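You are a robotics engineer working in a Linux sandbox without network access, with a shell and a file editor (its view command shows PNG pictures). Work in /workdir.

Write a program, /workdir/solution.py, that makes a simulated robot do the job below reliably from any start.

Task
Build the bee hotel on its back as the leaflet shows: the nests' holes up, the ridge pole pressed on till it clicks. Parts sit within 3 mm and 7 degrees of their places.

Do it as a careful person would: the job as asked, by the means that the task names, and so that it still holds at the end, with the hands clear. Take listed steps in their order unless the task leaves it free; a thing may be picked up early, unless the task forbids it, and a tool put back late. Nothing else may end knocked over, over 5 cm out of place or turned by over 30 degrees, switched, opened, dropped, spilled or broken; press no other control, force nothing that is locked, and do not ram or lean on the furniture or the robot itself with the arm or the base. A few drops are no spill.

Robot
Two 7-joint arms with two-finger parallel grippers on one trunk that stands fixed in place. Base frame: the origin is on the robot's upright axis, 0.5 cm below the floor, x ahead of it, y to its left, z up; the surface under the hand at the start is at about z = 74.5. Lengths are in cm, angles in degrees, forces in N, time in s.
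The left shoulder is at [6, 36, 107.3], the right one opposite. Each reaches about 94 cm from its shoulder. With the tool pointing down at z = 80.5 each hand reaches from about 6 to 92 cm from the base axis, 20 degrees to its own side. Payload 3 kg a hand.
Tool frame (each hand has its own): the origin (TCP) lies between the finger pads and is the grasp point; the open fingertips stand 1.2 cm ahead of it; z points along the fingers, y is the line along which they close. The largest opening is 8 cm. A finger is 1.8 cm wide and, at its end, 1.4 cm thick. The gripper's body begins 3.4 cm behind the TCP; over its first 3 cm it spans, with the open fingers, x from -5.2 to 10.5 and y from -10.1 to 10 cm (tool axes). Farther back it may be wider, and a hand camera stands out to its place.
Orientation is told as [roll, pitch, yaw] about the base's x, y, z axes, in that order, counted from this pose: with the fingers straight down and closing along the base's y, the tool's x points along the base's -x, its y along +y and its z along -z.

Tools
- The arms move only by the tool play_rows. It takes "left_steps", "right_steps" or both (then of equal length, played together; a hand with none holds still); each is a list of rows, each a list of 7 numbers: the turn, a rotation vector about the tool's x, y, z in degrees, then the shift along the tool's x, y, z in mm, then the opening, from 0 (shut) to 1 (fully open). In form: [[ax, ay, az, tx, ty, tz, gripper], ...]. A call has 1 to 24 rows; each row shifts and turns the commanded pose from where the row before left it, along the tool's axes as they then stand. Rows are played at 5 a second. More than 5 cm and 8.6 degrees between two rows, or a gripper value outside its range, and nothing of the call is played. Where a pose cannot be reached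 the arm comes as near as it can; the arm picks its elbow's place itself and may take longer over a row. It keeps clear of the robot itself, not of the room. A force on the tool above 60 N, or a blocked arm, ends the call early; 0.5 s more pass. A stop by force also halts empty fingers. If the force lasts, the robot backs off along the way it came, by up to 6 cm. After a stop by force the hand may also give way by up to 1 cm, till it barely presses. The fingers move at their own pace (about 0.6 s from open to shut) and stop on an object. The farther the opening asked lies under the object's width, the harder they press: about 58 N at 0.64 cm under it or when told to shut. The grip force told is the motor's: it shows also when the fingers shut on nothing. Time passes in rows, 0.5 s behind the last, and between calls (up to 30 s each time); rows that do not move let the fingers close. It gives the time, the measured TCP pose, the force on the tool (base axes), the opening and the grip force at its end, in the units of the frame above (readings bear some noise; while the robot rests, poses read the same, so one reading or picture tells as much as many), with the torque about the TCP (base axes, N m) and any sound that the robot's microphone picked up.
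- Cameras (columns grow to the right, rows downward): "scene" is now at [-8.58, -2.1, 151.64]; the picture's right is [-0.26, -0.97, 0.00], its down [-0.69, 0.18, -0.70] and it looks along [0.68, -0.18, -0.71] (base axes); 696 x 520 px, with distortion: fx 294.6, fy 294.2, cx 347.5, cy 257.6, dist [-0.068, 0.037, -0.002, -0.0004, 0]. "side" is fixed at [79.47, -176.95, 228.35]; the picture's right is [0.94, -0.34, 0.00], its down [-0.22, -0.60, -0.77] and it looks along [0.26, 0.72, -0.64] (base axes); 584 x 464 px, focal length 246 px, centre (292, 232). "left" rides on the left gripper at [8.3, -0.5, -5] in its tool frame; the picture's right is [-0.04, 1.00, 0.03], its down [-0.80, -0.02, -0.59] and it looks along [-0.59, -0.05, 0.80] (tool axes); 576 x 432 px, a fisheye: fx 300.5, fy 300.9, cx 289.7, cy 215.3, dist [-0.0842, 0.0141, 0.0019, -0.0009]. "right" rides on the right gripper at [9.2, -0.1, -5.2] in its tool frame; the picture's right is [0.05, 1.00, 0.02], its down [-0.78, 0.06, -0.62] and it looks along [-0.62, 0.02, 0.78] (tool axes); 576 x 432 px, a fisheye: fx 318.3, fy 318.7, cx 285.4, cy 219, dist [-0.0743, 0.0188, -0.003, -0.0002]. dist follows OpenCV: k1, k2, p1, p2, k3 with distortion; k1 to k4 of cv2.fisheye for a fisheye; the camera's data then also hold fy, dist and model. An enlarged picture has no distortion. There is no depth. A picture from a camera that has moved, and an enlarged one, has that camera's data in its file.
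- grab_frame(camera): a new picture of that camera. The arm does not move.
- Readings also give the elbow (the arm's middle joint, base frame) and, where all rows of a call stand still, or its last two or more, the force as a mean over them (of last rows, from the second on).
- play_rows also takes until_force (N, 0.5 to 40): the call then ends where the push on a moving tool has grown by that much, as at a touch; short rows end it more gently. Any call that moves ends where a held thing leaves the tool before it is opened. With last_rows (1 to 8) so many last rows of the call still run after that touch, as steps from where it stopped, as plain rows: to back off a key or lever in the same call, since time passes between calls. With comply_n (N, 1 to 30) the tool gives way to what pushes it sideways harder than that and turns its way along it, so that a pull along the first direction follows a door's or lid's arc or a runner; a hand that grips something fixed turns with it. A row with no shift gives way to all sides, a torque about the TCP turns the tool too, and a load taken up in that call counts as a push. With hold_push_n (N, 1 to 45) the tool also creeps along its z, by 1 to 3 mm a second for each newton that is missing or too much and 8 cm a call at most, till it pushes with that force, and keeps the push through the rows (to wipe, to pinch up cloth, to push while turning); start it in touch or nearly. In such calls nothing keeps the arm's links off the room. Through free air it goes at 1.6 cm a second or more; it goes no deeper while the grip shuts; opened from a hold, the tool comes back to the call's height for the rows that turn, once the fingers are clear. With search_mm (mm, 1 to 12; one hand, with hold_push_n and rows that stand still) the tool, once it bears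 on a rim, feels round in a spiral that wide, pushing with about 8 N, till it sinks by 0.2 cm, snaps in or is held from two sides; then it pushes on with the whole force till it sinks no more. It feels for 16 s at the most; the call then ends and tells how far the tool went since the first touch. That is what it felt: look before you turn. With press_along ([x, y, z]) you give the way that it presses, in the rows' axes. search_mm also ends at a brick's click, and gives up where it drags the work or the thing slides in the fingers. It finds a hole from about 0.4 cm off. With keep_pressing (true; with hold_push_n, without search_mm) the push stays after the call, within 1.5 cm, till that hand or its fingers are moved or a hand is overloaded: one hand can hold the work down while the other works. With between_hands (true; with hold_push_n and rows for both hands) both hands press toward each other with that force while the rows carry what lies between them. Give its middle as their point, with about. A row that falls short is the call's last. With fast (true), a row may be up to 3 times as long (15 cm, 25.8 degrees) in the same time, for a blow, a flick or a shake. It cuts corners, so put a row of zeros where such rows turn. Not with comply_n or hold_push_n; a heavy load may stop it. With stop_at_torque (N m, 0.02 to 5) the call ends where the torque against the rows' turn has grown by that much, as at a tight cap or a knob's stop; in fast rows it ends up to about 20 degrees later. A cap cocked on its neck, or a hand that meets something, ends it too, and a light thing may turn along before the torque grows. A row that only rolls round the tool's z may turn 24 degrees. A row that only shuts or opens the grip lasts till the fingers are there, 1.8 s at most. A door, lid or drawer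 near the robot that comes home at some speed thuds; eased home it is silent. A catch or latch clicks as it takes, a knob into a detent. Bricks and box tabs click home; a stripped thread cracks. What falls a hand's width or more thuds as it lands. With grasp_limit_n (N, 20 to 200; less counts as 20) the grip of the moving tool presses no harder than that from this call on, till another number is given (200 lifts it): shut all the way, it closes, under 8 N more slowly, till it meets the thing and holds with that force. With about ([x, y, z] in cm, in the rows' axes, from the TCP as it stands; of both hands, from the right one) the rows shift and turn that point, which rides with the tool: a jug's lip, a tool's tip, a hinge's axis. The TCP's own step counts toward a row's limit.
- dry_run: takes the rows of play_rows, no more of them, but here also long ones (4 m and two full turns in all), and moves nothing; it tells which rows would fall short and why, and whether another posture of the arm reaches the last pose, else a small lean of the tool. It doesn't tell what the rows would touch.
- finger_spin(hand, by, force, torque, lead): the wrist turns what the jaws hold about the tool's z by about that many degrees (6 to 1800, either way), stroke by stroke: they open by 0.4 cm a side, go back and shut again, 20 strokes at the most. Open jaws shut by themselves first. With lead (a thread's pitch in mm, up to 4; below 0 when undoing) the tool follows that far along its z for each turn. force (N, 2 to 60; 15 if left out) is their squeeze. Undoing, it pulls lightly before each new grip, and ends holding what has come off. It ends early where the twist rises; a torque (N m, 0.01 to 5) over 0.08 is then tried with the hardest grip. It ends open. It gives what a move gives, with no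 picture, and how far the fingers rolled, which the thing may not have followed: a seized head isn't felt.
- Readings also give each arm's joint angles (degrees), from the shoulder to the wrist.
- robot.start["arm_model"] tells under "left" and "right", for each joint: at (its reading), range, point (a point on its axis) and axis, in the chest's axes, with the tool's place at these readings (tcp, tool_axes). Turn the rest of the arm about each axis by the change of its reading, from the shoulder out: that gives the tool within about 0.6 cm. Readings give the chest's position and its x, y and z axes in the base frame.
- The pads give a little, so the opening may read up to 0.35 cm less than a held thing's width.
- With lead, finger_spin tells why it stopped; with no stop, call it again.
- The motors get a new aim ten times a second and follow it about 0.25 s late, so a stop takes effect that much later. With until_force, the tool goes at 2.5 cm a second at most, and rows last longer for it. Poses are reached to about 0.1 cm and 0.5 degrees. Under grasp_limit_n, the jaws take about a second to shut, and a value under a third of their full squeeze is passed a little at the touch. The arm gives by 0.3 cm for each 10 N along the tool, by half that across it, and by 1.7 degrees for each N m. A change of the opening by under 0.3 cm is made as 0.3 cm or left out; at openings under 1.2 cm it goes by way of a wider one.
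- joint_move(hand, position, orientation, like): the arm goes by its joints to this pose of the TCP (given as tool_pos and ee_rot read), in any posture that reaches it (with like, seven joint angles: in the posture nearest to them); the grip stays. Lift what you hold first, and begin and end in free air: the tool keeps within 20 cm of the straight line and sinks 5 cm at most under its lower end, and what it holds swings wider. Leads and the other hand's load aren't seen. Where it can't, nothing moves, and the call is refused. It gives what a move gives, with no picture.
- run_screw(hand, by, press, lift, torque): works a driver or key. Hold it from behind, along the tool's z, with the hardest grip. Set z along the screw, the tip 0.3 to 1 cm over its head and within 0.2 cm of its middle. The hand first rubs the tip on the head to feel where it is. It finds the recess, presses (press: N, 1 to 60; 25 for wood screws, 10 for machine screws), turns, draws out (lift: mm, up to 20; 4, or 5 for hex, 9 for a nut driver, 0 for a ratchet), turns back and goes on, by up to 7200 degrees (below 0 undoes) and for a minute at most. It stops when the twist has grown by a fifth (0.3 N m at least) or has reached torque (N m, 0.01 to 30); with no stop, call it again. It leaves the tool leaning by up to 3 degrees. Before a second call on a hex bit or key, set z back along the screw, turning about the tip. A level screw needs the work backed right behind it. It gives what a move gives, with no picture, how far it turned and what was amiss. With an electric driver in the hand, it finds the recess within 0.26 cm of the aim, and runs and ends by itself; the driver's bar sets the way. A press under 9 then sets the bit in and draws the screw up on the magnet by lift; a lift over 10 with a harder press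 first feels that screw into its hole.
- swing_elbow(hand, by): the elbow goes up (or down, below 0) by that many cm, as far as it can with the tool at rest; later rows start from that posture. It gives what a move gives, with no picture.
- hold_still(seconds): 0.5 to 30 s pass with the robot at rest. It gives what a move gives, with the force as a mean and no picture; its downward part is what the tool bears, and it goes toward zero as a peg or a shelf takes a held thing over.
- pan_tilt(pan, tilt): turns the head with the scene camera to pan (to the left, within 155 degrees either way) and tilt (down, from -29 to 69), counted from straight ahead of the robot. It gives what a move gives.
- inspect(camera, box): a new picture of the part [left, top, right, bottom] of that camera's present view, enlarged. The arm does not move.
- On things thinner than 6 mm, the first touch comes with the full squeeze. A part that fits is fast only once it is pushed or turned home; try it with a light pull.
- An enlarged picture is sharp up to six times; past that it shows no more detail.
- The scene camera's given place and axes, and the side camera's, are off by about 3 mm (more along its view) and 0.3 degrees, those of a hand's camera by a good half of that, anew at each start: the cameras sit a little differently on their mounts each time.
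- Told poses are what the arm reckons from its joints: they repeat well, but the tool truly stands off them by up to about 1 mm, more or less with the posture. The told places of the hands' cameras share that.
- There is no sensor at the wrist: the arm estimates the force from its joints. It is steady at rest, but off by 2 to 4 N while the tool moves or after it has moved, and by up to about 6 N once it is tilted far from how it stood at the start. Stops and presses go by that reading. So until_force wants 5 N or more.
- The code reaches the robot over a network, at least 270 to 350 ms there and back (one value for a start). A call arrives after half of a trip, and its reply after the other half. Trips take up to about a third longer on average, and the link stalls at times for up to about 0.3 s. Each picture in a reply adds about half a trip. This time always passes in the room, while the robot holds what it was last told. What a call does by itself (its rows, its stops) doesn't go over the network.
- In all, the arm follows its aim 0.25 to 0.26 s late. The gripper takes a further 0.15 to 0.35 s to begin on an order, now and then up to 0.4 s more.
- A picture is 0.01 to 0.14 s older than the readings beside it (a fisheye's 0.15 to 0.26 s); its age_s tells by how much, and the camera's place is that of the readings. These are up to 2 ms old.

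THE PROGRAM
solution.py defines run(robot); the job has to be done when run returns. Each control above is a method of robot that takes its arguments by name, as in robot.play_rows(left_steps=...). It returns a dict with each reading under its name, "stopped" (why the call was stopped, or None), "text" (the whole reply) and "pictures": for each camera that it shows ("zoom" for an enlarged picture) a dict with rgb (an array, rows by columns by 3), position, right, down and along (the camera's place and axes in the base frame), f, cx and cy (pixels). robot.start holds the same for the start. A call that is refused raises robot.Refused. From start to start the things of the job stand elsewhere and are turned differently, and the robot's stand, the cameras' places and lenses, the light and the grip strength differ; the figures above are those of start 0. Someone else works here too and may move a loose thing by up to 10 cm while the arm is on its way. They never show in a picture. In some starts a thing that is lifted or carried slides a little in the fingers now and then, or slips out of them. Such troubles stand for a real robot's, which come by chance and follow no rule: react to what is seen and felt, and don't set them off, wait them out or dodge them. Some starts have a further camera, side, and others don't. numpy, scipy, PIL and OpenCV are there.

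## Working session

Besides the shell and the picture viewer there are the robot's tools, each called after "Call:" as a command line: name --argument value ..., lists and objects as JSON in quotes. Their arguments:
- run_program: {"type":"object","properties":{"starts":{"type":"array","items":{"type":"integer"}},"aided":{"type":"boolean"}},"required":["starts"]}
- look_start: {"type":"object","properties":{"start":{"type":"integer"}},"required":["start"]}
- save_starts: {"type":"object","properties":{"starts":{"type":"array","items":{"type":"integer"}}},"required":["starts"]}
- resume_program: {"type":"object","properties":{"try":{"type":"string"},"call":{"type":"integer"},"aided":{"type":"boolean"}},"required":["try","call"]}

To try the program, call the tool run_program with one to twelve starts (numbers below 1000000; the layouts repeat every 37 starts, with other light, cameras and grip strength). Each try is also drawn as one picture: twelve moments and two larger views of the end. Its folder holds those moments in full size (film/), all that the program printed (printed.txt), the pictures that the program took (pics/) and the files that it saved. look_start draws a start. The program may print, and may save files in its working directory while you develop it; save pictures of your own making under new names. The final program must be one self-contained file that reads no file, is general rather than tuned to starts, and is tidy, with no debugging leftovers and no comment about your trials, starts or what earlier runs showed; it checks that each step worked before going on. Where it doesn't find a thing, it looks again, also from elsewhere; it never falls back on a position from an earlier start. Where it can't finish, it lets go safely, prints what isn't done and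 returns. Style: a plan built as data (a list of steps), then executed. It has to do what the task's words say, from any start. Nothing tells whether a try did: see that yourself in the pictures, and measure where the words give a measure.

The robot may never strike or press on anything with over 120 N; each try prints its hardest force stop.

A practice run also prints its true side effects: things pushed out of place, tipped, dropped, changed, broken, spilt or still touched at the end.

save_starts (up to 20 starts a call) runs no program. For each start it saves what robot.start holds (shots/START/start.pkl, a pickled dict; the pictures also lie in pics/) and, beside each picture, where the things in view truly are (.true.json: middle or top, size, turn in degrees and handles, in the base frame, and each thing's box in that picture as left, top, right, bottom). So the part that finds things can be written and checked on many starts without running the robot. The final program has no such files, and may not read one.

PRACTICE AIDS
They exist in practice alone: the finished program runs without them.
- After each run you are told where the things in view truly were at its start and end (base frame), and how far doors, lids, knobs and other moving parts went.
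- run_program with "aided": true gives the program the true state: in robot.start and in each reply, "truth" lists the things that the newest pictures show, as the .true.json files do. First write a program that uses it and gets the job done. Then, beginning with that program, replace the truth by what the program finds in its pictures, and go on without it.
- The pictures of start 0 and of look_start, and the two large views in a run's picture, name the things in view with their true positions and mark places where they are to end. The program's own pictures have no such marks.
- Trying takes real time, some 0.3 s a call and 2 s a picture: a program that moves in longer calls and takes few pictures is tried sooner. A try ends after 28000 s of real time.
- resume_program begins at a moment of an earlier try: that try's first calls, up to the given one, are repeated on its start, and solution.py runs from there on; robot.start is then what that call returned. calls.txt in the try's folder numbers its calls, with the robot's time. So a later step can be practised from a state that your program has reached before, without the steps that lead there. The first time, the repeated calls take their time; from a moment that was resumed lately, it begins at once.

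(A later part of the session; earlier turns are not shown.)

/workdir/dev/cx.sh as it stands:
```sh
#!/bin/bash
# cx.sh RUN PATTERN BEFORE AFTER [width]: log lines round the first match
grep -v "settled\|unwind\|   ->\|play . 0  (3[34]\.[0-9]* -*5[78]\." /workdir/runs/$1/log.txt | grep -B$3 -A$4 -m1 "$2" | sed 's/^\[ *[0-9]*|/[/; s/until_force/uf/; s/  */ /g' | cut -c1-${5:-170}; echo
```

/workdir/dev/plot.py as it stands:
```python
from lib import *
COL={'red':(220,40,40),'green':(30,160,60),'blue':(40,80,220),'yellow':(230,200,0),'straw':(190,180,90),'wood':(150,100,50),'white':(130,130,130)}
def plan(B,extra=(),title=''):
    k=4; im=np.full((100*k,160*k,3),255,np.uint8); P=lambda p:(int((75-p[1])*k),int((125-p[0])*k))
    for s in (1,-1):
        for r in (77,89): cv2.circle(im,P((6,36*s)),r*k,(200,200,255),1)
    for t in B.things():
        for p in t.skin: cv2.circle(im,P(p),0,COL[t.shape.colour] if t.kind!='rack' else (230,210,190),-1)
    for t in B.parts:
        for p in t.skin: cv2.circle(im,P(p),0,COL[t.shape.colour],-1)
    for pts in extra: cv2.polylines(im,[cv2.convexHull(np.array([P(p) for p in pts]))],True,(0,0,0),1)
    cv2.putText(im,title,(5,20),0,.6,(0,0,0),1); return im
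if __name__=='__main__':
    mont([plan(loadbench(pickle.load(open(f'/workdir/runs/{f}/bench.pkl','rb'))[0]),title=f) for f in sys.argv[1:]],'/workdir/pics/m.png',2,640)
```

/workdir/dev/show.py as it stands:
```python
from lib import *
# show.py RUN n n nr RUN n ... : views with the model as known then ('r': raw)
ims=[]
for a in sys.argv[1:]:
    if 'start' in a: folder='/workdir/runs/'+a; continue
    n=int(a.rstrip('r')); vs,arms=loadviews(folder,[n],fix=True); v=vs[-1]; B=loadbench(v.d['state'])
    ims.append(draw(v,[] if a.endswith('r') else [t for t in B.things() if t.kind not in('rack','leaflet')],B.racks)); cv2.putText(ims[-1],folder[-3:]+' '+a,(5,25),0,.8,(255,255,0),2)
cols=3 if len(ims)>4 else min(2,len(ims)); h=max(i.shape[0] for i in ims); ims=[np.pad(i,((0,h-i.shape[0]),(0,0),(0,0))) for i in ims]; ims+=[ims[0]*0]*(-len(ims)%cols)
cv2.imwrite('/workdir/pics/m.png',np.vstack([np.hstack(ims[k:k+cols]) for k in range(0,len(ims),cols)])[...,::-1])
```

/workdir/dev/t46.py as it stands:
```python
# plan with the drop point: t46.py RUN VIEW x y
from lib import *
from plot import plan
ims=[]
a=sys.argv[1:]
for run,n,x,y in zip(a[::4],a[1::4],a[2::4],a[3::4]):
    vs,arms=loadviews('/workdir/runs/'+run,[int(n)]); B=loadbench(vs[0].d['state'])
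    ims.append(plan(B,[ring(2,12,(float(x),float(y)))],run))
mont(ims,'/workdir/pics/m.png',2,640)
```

```bash
cd /workdir && dev/cx.sh 032_start299 "was stopped" 16 8 190 | grep -v "unwind\|->" | head -26; cd dev; python show.py 032_start299 26 27r; cp ../pics/m.png ../pics/m1.png; python t46.py 032_start299 27 60 -17;  python - <<'EOF'
import cv2,numpy as np
a=cv2.imread('/workdir/pics/m1.png'); b=cv2.imread('/workdir/pics/m.png')[:,:640]; b=cv2.resize(b,(int(b.shape[1]*a.shape[0]/b.shape[0]),a.shape[0])); cv2.imwrite('/workdir/pics/m.png',np.hstack([b,a]))
EOF
```

```text
[ 89] gauge right (78.05 -5.72 74.46|yaw 179.7 tilt 0.0) 1.0508 [-0.04 -0.06 0. ] [-0.1 0. 0.3]
[ 89] survey done; missing {}
[ 89] drag ('(78.05 -5.72 74.46|yaw 179.7 tilt 0.0)', '(66.05 -5.72 74.46|yaw 119.7 tilt 0.0)', 'right', ['drilled log', 'drilled log', 'ridge pole'])
[ 89] aside drilled log [ 60.74 -17.56 77.82]
[ 141] refit drilled log v24 [-0.14 0.15 0.05] [-0. -0. -0.3] [0.75 0.99 1. ] 148
[ 146] play l 12 {'uf': 8.0} (60.66 -17.51 80.48|yaw -75.2 tilt 0.2) F [2. 2.9 1.6] open 5.49 
[ 150] play l 0 (60.58 -17.36 80.59|yaw -75.3 tilt 0.3) F [1.8 0.6 1.4] open 4.06 
[ 158] refit drilled log v25 [-0.01 -0.18 -0.03] [-0.4 -0.2 0.1] [0.83 0.97 0.99] 143
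[ 163] play l 9 {'uf': 6} (76.19 10.04 80.58|yaw -75.3 tilt 0.4) F [1.2 0. 2.2] open 4.06 TOUCH 
[ 163] let go at (2.13 -15.69 0.12|yaw 179.9 tilt 0.1) F [1.2 0. 2.2]
[ 164] play l 0 (76.19 10.04 80.58|yaw -75.3 tilt 0.4) F [ 1.4 -0.2 2.1] open 5.55 
[ 167] aside drilled log [ 53.23 -17.65 77.82]
[ 180] refit drilled log v26 [-0.05 0.03 0.01] [ 0. -0. -0.3] [0.86 1. 1. ] 148
[ 185] play r 12 {'uf': 8.0} (53.26 -17.58 80.51|yaw 140.2 tilt 0.3) F [-0.9 -0.1 -0.7] open 5.49 
[ 187] play r 0 (53.21 -17.59 80.51|yaw 140.2 tilt 0.4) F [-0.9 0.3 -1.8] open 4.09 
[ 195] play r 8 (56.01 -24.05 82.53|yaw 145.0 tilt 0.4) F [ 1.1 0.3 -3.2] open 4.09 the force on the tool passed its limit at 60 N (the readings are from after the stop) {'stops so far': '1,
[ 195] !! put_aside v26 Setback the right arm was stopped: stopped in row 10 (right hand): the force on the tool passed its limit at 60 N (the readings are from after the stop); the commande
[ 195] !!! RECOVER Setback the right arm was stopped: stopped in row 10 (right hand): the force on the tool passed its limit at 60 N (the readings are from after the stop); the commanded pos
[ 197] play r 0 (56.01 -24.05 82.53|yaw 145.0 tilt 0.5) F [ 0.7 0.2 -3. ] open 3.47 {'stops so far': '1, the hardest at 60 N'}
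[ 200] play r 8 (55.97 -24.09 89.49|yaw 145.0 tilt 0.5) F [-0.1 1.9 -1.5] open 3.47 {'stops so far': '1, the hardest at 60 N'}
[ 200] aside drilled log [ 55.96 -24.11 86.82]
[ 204] play r 8 (59.96 -12.02 82.46|yaw 144.9 tilt 0.2) F [-0.8 -0.3 -1. ] open 3.47 {'stops so far': '1, the hardest at 60 N'}
[ 204] !! refit v27 Lost the drilled log is not where it should be
[ 204] !!! RECOVER Lost the drilled log is not where it should be
[ 208] play r 0 (59.95 -12.02 82.47|yaw 144.9 tilt 0.2) F [-0.8 -0.2 -1. ] open 3.47 {'stops so far': '1, the hardest at 60 N'}
```

View /workdir/pics/m.png

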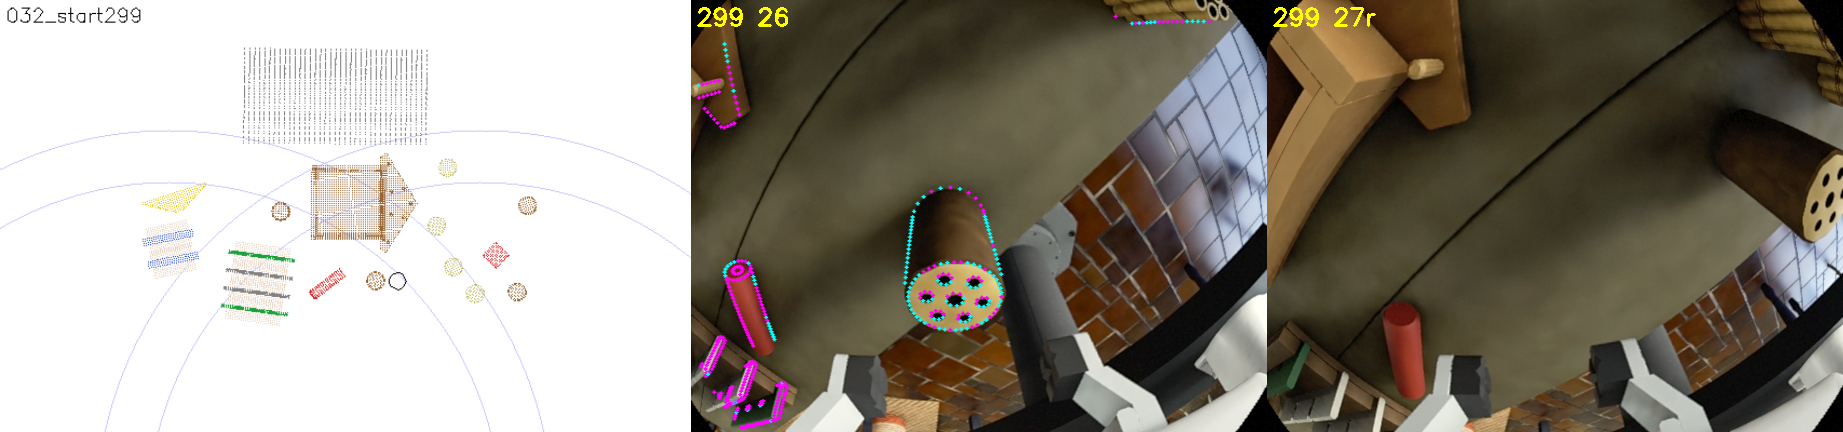

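```bash
cd /workdir && wc -l src/*.py && cat src/d_arm.py src/i_builder.py
```

```text
   102 src/a_geometry.py
   394 src/b_models.py
   284 src/c_vision.py
   213 src/d_arm.py
   218 src/e_bench.py
    81 src/f_routes.py
   354 src/g_planner.py
   217 src/h_scout.py
   327 src/i_builder.py
  2190 total
# ---------------------------------------------------------------------------- the arms

POINTING_DOWN = np.diag([-1.0, 1.0, -1.0, 1.0])
FINGERTIP = 1.2
FULL_OPENING = 8.0
FLANGE, WRIST_OFFSET, WRIST_RADIUS = 20.7, 8.8, 6.5
FULL_STRETCH, EASY_STRETCH, LEAST_STRETCH = 71.6, 68.5, 27.0
ROLL_RANGE = 150
ELBOW_UP = [-38, -37, 0, 144, 0, 72, -38]    # joint angles with plenty of room on all sides


class Setback(Exception):
    """Something did not go as planned, and may go better from a fresh look."""

    def __init__(self, words, thing=None):
        super().__init__(words)
        self.thing = thing


class Lost(Setback):
    """A thing is not where it was last known to be."""


@functools.lru_cache(maxsize=64)
def hand_boxes(opening):
    """The fingers, the hand's body and the wrist as (low corner, high corner) in the tool frame."""
    half = opening / 2
    finger = [((-0.9, half, -0.55), (0.9, half + 1.4, FINGERTIP)),
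              ((-1.0, half + 0.3, -1.3), (1.0, half + 1.95, -0.55)),
              ((-1.1, half + 0.8, -3.4), (1.1, half + 2.65, -1.3))]
    other = [((low[0], -high[1], low[2]), (high[0], -low[1], high[2])) for low, high in finger]
    body = [((-2.3, -10.2, -10.5), (2.3, 10.2, -3.4)), ((-5.3, -2.0, -7.5), (-2.3, 2.0, -3.6)),
            ((2.3, -2.6, -10.0), (11.2, 2.6, -3.0)), ((-5.5, -5.5, -26.0), (5.5, 5.5, -10.0))]
    return np.array(finger + other + body)


class Hand:
    """The hand as something that hides things from a camera."""

    def __init__(self, tool, opening):
        self.tool, self.opening = tool, opening

    def hides(self, eye, points):
        eye = apply(inverse(self.tool), eye)
        rays = apply(inverse(self.tool), points) - eye
        sides = np.vstack([np.eye(3), -np.eye(3)])
        return np.any([pierced(np.c_[sides, np.r_[-high, low] - np.tile((0.05, 0.02, 0), 2)], eye, rays)
                       for low, high in hand_boxes(self.opening)[:7]], axis=0)


def lean_of(tool):
    """The rotation vector that tips a tool from straight down to where it points."""
    return unit(np.cross(-Z, tool[:3, 2])) * np.degrees(np.arccos(np.clip(-tool[2, 2], -1, 1)))


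def points_down(tool):
    return tool[2, 2] < -0.55


def tool_pose(position, yaw=0.0, lean=(0, 0, 0)):
    return pose(position) @ turn(lean) @ turn(Z * yaw) @ POINTING_DOWN


class Arm:
    def __init__(self, robot, side):
        self.robot, self.side, self.sign = robot, side, 1 if side == "left" else -1
        self.reply = robot.start
        self.shoulder = np.add(robot.start["chest position"], (6, 36 * self.sign, 0))
        self.asked = FULL_OPENING
        self.lens_fix = np.eye(4)
        self.load, self.grip = None, None    # the thing held, and how
        self.gauged, self.heard_click = False, False
        self.mishaps = []                    # poses that did not work out
        self.sight = self.look()

    def read(self, name):
        return np.array(self.reply[f"{self.side}_{name}"], float)

    @property
    def opening(self):
        return float(self.read("opening"))

    @property
    def tool(self):
        axes = Rotation.from_euler("xyz", self.read("ee_rot"), degrees=True).as_matrix()
        return pose(self.read("tool_pos"), axes) @ POINTING_DOWN

    def wound_up(self, by=60):
        """Whether the elbow has wandered so far round that the joints may run out of room."""
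        angles = self.read("joint angles")
        return max(abs(angles[0]) - 40, abs(angles[2])) > by

    def outward(self, point):
        return unit((point - self.shoulder) * (1, 1, 0))

    def wrist(self, tool):
        way, out = tool[:3, 2], self.outward(tool[:3, 3])
        return tool[:3, 3] - FLANGE * way - WRIST_OFFSET * unit(out - out @ way * way)

    def stretch(self, tool):
        return np.linalg.norm(self.wrist(tool) - self.shoulder)

    def roll(self, tool):
        """The hand's turn about its own axis, from the middle of its range."""
        yaw = heading(-(turn(-lean_of(tool)) @ tool)[:3, 0])
        return wrap(yaw - heading(self.outward(tool[:3, 3])) + 45 * self.sign)

    def reaches(self, tool, stretch=FULL_STRETCH):
        return LEAST_STRETCH < self.stretch(tool) < stretch and abs(self.roll(tool)) < ROLL_RANGE

    def bad_luck(self, tool):
        return sum(4.0 if angle_between(tool, other) < 10 else 1.0 for other in self.mishaps if gap(tool, other) < 10)

    def between(self, start, end, stride=4.0, swing=7.5):
        """Poses that lead from one pose to another, the way round that the wrist can turn."""
        first, last = (np.r_[tool[:3, 3], self.roll(tool) + heading(self.outward(tool[:3, 3])) - 45 * self.sign,
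                             lean_of(tool)] for tool in (start, end))
        change = last - first
        count = int(max(np.linalg.norm(change[:3]) / stride, (abs(change[3]) + np.linalg.norm(change[4:])) / swing)) + 1
        return [tool_pose(v[:3], v[3], v[4:]) for v in np.linspace(first, last, count + 1)[1:]]

    def rows(self, waypoints, **pace):
        poses = [self.tool]
        for waypoint in waypoints:
            poses += self.between(poses[-1], waypoint, **pace)
        return [[*turn_between(a, b).tolist(), *(10 * (inverse(a) @ b)[:3, 3]).tolist(), self.asked / FULL_OPENING]
                for a, b in zip(poses, poses[1:])]

    def play(self, rows, **options):
        """Plays the rows and lets the arm come to rest; tells whether all of them ran."""
        rows = rows + [[0.0] * 6 + [self.asked / FULL_OPENING]] * 2
        for first in range(0, len(rows), 24):
            self.reply = self.robot.play_rows(**{f"{self.side}_steps": rows[first:first + 24]}, **options)
            self.heard_click |= any(sound in str(self.reply.get("heard")) for sound in ("click", "snap"))
            if self.load:
                self.follow_load()
            if self.reply["stopped"]:
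                return False
        return True

    def follow_load(self):
        load = self.load
        load.at = self.tool @ self.grip.hold
        if "left the tool" in str(self.reply["stopped"]) or self.opening < 0.3 * self.grip.clamp.width:
            self.load = None
            raise Lost(f"the {load.kind} slipped out of the fingers", load)

    def move(self, *waypoints, stride=4.0):
        """Moves through free air."""
        for way in (waypoints, waypoints[-1:]):
            if not self.play(self.rows(way, stride=stride)):
                raise Setback(f"the {self.side} arm was stopped: {self.reply['stopped']}")
            if gap(self.tool, way[-1]) < 0.6 and angle_between(self.tool, way[-1]) < 3:
                return
            if gap(self.tool, way[-1]) > 5:
                break
        self.mishaps.append(waypoints[-1])
        raise Setback(f"the {self.side} arm fell short")

    def unwind(self, goal):
        """Goes by the joints to a pose that points down, with the elbow up."""
        with contextlib.suppress(self.robot.Refused):
            self.robot.joint_move(hand=self.side, position=goal[:3, 3].tolist(),
                                  orientation=[0, 0, float(heading(-goal[:3, 0]))], like=ELBOW_UP)
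        self.play([])
        if gap(self.tool, goal) > 4:
            raise Setback(f"the {self.side} arm did not get out of the way")

    def settle(self, goal, within=0.07):
        """Moves a short way, and makes up for the play in the joints."""
        for _ in range(3):
            if gap(self.tool, goal) > within or angle_between(self.tool, goal) > 6 * within:
                self.move(goal, stride=1.0)

    def feel(self, *waypoints, force=8.0, stride=0.5):
        """Moves till the tool meets something; tells whether it got there untouched."""
        return self.play(self.rows(waypoints, stride=stride), until_force=force)

    def rise(self, by):
        self.move(shifted(self.tool, Z * by), stride=1.0)

    def push_down(self, force, aside=(0, 0, 0), **options):
        row = [0.0] * 3 + (2.0 * np.dot(aside, self.tool[:3, :3])).tolist() + [self.asked / FULL_OPENING]
        self.play([row] * 5, hold_push_n=force, press_along=(-self.tool[2, :3]).tolist(), **options)

    def can_go(self, *waypoints):
        """Whether the robot itself finds these poses within reach."""
        rows = self.rows(waypoints, stride=25, swing=45)
        return len(rows) > 24 or "fall short" not in self.robot.dry_run(**{f"{self.side}_steps": rows})["text"]

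    def open_to(self, opening):
        self.asked = float(np.clip(opening, 0, FULL_OPENING))
        self.play([])

    def look(self, points=None):
        """A picture from where the hand is: the whole view, or an enlargement round these points."""
        if points is None:
            picture = self.robot.grab_frame(camera=self.side)["pictures"][self.side]
        else:
            pixels = self.sight.moved_to(self.tool).project(points)
            size = np.array(self.sight.image.shape[1::-1])
            half = np.clip(np.ptp(pixels, axis=0).max() / 2 + 8, 50, 180)
            middle = np.clip((pixels.min(axis=0) + pixels.max(axis=0)) / 2, half, size - 1 - half)
            window = np.r_[middle - half, middle + half].round().astype(int).tolist()
            picture = self.robot.inspect(camera=self.side, box=window)["pictures"]["zoom"]
        return View(picture, self, self.tool, self.opening)

    def aimed_at(self, point, distance, yaw, slant):
        """The tool pose from which the point shows clear of the fingers, seen so far off the vertical."""
        tool = tool_pose(point, yaw, (24 - slant) * turn(Z * yaw)[:3, 1])
        return tool @ pose(-self.sight.mount[:3, 3] - distance * turn(Y * -24)[:3, 2])


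# ---------------------------------------------------------------------------- building

ATTEMPTS = 8
SQUEEZE = 0.6         # the jaws press with full force when asked to shut by this much more
SIDE_GIVE = 0.02      # how far the hand has to yield for each newton that pushes it sideways
CLICK_TRAVEL = 0.9    # the last stretch of the pole's way, which takes a firm push
# The part that was put in last, and the tool pose from which it is checked.
Placed = namedtuple("Placed", "step part arm tool")


class Builder(Scout):
    """Carries out the plan."""

    placed = None

    def reach_for(self, thing, grip, opening):
        """Looks at a thing from close above, and lowers the fingers to their place; gives the picture."""
        arm = grip.arm

        def above(by):
            return shifted(thing.at @ inverse(grip.hold), Z * by)

        arm.asked = min(FULL_OPENING, opening)
        self.travel(arm, above(5), meeting=self.holder(thing))
        view = arm.look()
        thing.at = self.refit(thing, [view], self.plays(thing))
        if arm.can_go(above(0)) and arm.feel(above(3.5), above(0)):
            arm.settle(above(0), within=0.12)
        if gap(arm.tool, above(0)) > 0.4:
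            for other in self.bench.parts:
                if other.seat is None and other is not thing and gap(other.at, thing.at) < 9:
                    with contextlib.suppress(Lost):
                        other.at = self.refit(other, [view], self.plays(other))
            raise Setback(f"the fingers did not get down beside the {thing.kind}")
        return view

    def shove(self, thing, grip, goal):
        """Pushes a thing along the table; tells whether it got there."""
        arm, way = grip.arm, goal[:3, 3] - thing.at[:3, 3]
        self.reach_for(thing, grip, grip.clamp.width * thing.scale)
        arrived = arm.feel(shifted(arm.tool, way + SHOVE_GAP * unit(way)), force=16)
        arm.move(shifted(arm.tool, -SHOVE_GAP * unit(way)), stride=0.5)
        thing.at = arm.tool @ grip.hold
        arm.rise(8)
        return arrived

    def grasp(self, thing, grip):
        arm, width = grip.arm, grip.clamp.width * thing.scale
        view = self.reach_for(thing, grip, width + grip.clamp.slack)
        twists = [turn(Z * twist) for twist in (thing.shape.twists if thing.stands else [0])]
        twist = max(twists, key=lambda twist: match(thing.copy(thing.at @ twist), view, self.screens(thing)).edges)
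        arm.open_to(0)
        if abs(arm.opening + 0.1 - width) > 0.2 + (0.55 if grip.clamp.cost >= ROUGH else 0.08) * width:
            arm.open_to(max(width, arm.opening) + PICK_GAP)
            raise Lost(f"the fingers missed the {thing.kind}", thing)
        arm.asked = max(0.0, arm.opening - SQUEEZE)
        hold = grip.hold @ inverse(thing.at) @ swung(thing, grip) @ twist
        clamp = Clamp(grip.clamp.tips, grip.clamp.yaw, (arm.opening + 0.1) / thing.scale, grip.clamp.cost)
        arm.load, arm.grip = thing, Grip(0.0, arm, hold, clamp)

    def pick(self, part, grip):
        arm, giver = grip.arm, self.holder(part)
        self.grasp(part, grip)
        part.rack = None
        if giver:
            self.let_go(giver, PICK_GAP)
            giver.move(giver.tool @ pose(-Z * 14), stride=2.0)
        else:
            arm.rise(2.5)
        if grip.clamp.cost >= ROUGH:
            part.at = self.refit(part, [arm.look()], TURNED, pose(arm.tool[:3, 3]))
            arm.grip = arm.grip._replace(hold=inverse(arm.tool) @ part.at)

    def let_go(self, arm, clear_by):
        arm.load = None
        arm.open_to(arm.opening + 0.1 + clear_by)

    def sits_as_known(self, arm, views):
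        """Sees how the load sits in the fingers; if it has slid far, its way has to be planned anew."""
        part, before = arm.load, arm.grip.hold
        part.at = self.refit(part, views, IN_FINGERS, arm.tool)
        arm.grip = arm.grip._replace(hold=inverse(arm.tool) @ part.at)
        slid = gap(inverse(before), inverse(arm.grip.hold)) > 0.45 or angle_between(before, arm.grip.hold) > 4
        self.wary |= slid
        return not slid

    def carry(self, arm, goal):
        for _ in range(2):
            self.travel(arm, goal @ inverse(arm.grip.hold))
            if self.sits_as_known(arm, [arm.look()]):
                break

    def set_down(self, arm, goal):
        self.carry(arm, shifted(goal, Z * 2))
        arm.settle(shifted(goal @ inverse(arm.grip.hold), Z * 1.5), within=0.15)
        arm.feel(shifted(goal @ inverse(arm.grip.hold), -Z * (3.0 if self.wary else 0.15)), force=6, stride=0.2)
        self.let_go(arm, PICK_GAP)
        arm.rise(4)

    def insert(self, arm, step, hop):
        """Lines the part up over its seat, feels it in and lets it go."""
        bench, part, arm.heard_click = self.bench, arm.load, False

        def over_seat(height, aside=0.0):
            return bench.in_shell(shifted(hop.goal, Z * (height - FLOOR) + aside * step.seat[:3, 1]))

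        def tool_at(*place):
            return over_seat(*place) @ inverse(arm.grip.hold)

        def left_to(height):
            return part.at[2, 3] - over_seat(height)[2, 3]

        top = FLOOR + ROOF[2] + 1.0
        self.travel(arm, tool_at(top, 4 * bool(step.aside and arm.reaches(tool_at(top, 5)))))
        if not self.sits_as_known(arm, self.views_at_shell(arm, part)):
            return
        way = [tool_at(height, step.aside) for height in (top - 0.3, step.entry + 0.5)]
        if not arm.can_go(tool_at(FLOOR + hop.short)) or not arm.feel(*way):
            raise Setback(f"the {part.kind} did not get down to its seat")
        if not self.sits_as_known(arm, self.views_at_shell(arm, part)):
            return
        arm.settle(tool_at(step.entry + 0.35))
        if not arm.feel(shifted(arm.tool, -Z * left_to(step.entry - 0.7)), force=6, stride=0.15):
            arm.push_down(9, search_mm=3)
            if left_to(step.entry - 0.5) > 0 or angle_between(part.at, over_seat(FLOOR)) > 2.5:
                raise Setback(f"the {part.kind} did not find its way in")
        end = FLOOR + max(hop.short, CLICK_TRAVEL * step.clicks)
        for force, within in ((12, 0.05), (25, 0.4)):
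            if left_to(end) > within:
                arm.feel(shifted(arm.tool, -Z * (left_to(end) + 0.15 * (end == FLOOR))), force=force, stride=0.3)
        if left_to(end) > 1.0:
            raise Setback(f"the {part.kind} stuck on its way down")
        self.let_go(arm, SNUG_GAP if step.snug else RELEASE_GAP)
        part.seat, part.at = hop.goal, over_seat(FLOOR)
        self.placed = Placed(step, part, arm, shifted(arm.tool, Z * 5))
        arm.rise(5)

    def press(self, arm, part, clicks):
        """Presses a part home with the shut fingers; tells how far it is felt to stand proud."""
        top = part.place((*part.shape.corners[:, :2].mean(axis=0), part.shape.size[2]))
        tools = [turn(-less * lean_of(arm.tool)) @ arm.tool for less in (0, 0.4, 0.7, 1)]
        tools = [shifted(tool, top - apply(tool, (np.clip(-6 * tool[2, 0], -0.9, 0.9), 0, FINGERTIP))) for tool in tools]
        planner = Planner(self.bench, self.arms, part)
        home = [tool for tool in tools if tool is tools[0] or planner.strain(arm, tool, 0.0) < 2.5][-1]
        arm.asked = 0.0
        arm.move(shifted(home, Z * 3.3), stride=0.5)
        arm.settle(shifted(home, Z * 3.0))
        arm.feel(shifted(home, -Z * 0.7), stride=0.25)
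        idle = arm.read("force")
        for force in (20, 35, 45, 45, 45):
            if clicks and not arm.heard_click or force < 40 and arm.tool[2, 3] > home[2, 3] + 0.1:
                arm.push_down(force, aside=SIDE_GIVE * (arm.read("force") - idle) * (1, 1, 0))
        proud = arm.tool[2, 3] - home[2, 3]
        arm.rise(3.5)
        return proud

    def height_over_seat(self, arm, part):
        """How far a part is seen to stand proud of its seat; NaN if it is not seen there."""
        views = self.views_at_shell(arm, part)
        try:
            seen = self.refit(part, views, IN_SEAT, part.at)
        except Lost:
            return np.nan
        return (apply(seen, part.shape.corners) - apply(part.at, part.shape.corners))[:, 2].max()

    def make_fast(self, step, part, arm, tool):
        """Checks that a part is home, by sight and, unless it clearly is, by pressing on it."""
        if gap(arm.tool, tool) > 1:
            self.travel(arm, tool)
        if step.clicks or not self.height_over_seat(arm, part) < 0.18:
            felt, seen = self.press(arm, part, step.clicks), self.height_over_seat(arm, part)
            if felt < -0.45 and np.isnan(seen):
                part.seat = self.placed = None
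                raise Lost(f"the {part.kind} is not in its seat", part)
            if np.fmin(felt, seen) > 0.25 or step.clicks and not arm.heard_click and np.fmax(felt, seen) > 0.1:
                raise Setback(f"the {part.kind} does not go home")

    def next_move(self, step):
        """The part to carry next for a step, and its hop."""
        for arm in self.arms:
            if arm.load:
                planner = Planner(self.bench, self.arms, arm.load)
                hop = (arm.load.kind == step.kind and planner.next_hop(step, arm.grip)) or planner.aside(arm.grip)
                if not hop:
                    raise Setback(f"there is no free place for the {arm.load.kind}")
                return arm.load, hop
        for part in self.bench.loose(step.kind):
            if not part.known_way_up:
                self.find_way_up(part)
        part, hop = next_move(self.bench, self.arms, step)
        if not hop:
            if self.bench.loose(step.kind):
                self.place_shell(PLAN[sum(part.seat is not None for part in self.bench.parts):])
            raise Lost(f"no {step.kind} is to be had")
        return part, hop

    def build(self, step):
        """One step of the plan, from wherever its part is now."""
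        for _ in range(14):
            if self.placed and self.placed.step is step:
                return self.make_fast(*self.placed)
            part, hop = self.next_move(step)
            arm = hop.grip.arm
            if hop.to == "shove":
                self.shove(part, hop.grip, hop.goal)
            elif not arm.load:
                self.pick(part, hop.grip)
                if part.kind != step.kind:
                    self.set_down(arm, hop.goal)
            elif hop.to == "table":
                self.set_down(arm, hop.goal)
            elif hop.to == "hand":
                self.carry(arm, hop.goal)
                self.pick(part, hop.next)
            else:
                self.insert(arm, step, hop)
        raise Setback(f"the {step.kind} got no nearer to its seat")

    def put_aside(self, part, keep_free=np.zeros((0, 3))):
        """Stands a part on a free spot, from the hand or from where it is."""
        for _ in range(2):
            arm = self.holder(part)
            hop = Planner(self.bench, self.arms, part, keep_free).aside(arm and arm.grip)
            if not hop:
                raise Setback(f"there is no free place for the {part.kind}")
            if arm:
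                return self.set_down(arm, hop.goal)
            self.pick(part, hop.grip)

    def free_hands(self):
        for arm in self.arms:
            if arm.load:
                self.put_aside(arm.load)

    def give_up(self, arm):
        """Lowers whatever the hand holds till it rests, over a free spot if there is one, and lets it go."""
        for x, y in Planner(self.bench, self.arms, arm.load).free_spots(count=100):
            tool = tool_pose((x, y, self.bench.table + 12), heading(arm.outward((x, y, 0))))
            if arm.reaches(shifted(tool, -Z * 10)):
                self.travel(arm, tool)
                break
        arm.feel(shifted(arm.tool, Z * (self.bench.table + 1.5 - arm.tool[2, 3])), force=6)
        self.let_go(arm, 2 * PICK_GAP)
        arm.rise(8)

    def place_shell(self, steps):
        """Slides the shell to where these steps are in reach, if they are not."""
        bench = self.bench
        self.free_hands()
        drag = plan_drag(bench, self.arms, steps)
        if drag:
            arm = drag.grip.arm
            for part in drag.in_the_way:
                self.put_aside(part, drag.swept)
            if drag.grip.clamp.cost >= SHOVE:
                arrived = self.shove(bench.shell, drag.grip, drag.way[-1])
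            else:
                self.grasp(bench.shell, drag.grip)
                arrived = arm.feel(*(at @ inverse(drag.grip.hold) for at in drag.way), force=25, stride=1.0)
                self.let_go(arm, PICK_GAP)
                arm.rise(8)
            self.check_shell(arm.look())
            if not arrived:
                raise Lost("the shell met something on its way")

    def recover(self, trouble):
        """Takes the working hand clear after a setback, and looks round afresh if something is lost."""
        bench, thing = self.bench, trouble.thing
        for arm in self.arms:
            arm.play([])
            if not thing and arm is not self.witness:
                arm.mishaps.append(arm.tool)
            if arm.tool[2, 3] < bench.table + 16:
                arm.rise(min(7, bench.table + 17 - arm.tool[2, 3]))
            if arm.wound_up():
                self.park(arm)
            if thing and thing is arm.load:
                self.give_up(arm)
        if thing in bench.parts and thing.seat is None:
            bench.forget(thing)
        if isinstance(trouble, Lost):
            self.survey()

    def insist(self, action, *arguments):
        """Does something, and again after a setback; after every third one, a load is put down for a fresh grip."""
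        trouble = None
        for arm in self.arms:
            arm.mishaps.clear()
        for attempt in range(ATTEMPTS):
            self.wary = bool(trouble) and not isinstance(trouble, Lost)
            try:
                if trouble:
                    self.recover(trouble)
                if attempt % 3 == 0:
                    self.free_hands()
                return action(*arguments)
            except Setback as setback:
                trouble = setback
        raise trouble

    def prepare(self):
        self.insist(self.survey)
        self.insist(self.place_shell, PLAN)
        for arm in self.arms:
            if not arm.gauged:
                self.insist(self.gauge, arm)

    def stand_clear(self):
        for action, arm in itertools.product((self.give_up, self.park), self.arms):
            try:
                if arm.load or action == self.park:
                    action(arm)
            except (Setback, arm.robot.Refused) as trouble:
                print(f"The hands may not be clear: {trouble}.")


def run(robot):
    builder, left = Builder(robot), list(PLAN)
    try:
        builder.prepare()
        while left:
            builder.insist(builder.build, left[0])
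            left.pop(0)
        print("The bee hotel is built.")
    except (Setback, robot.Refused) as trouble:
        print(f"Stopped, as {trouble}. Not built in: {', '.join(step.kind for step in left)}.")
    builder.stand_clear()
```

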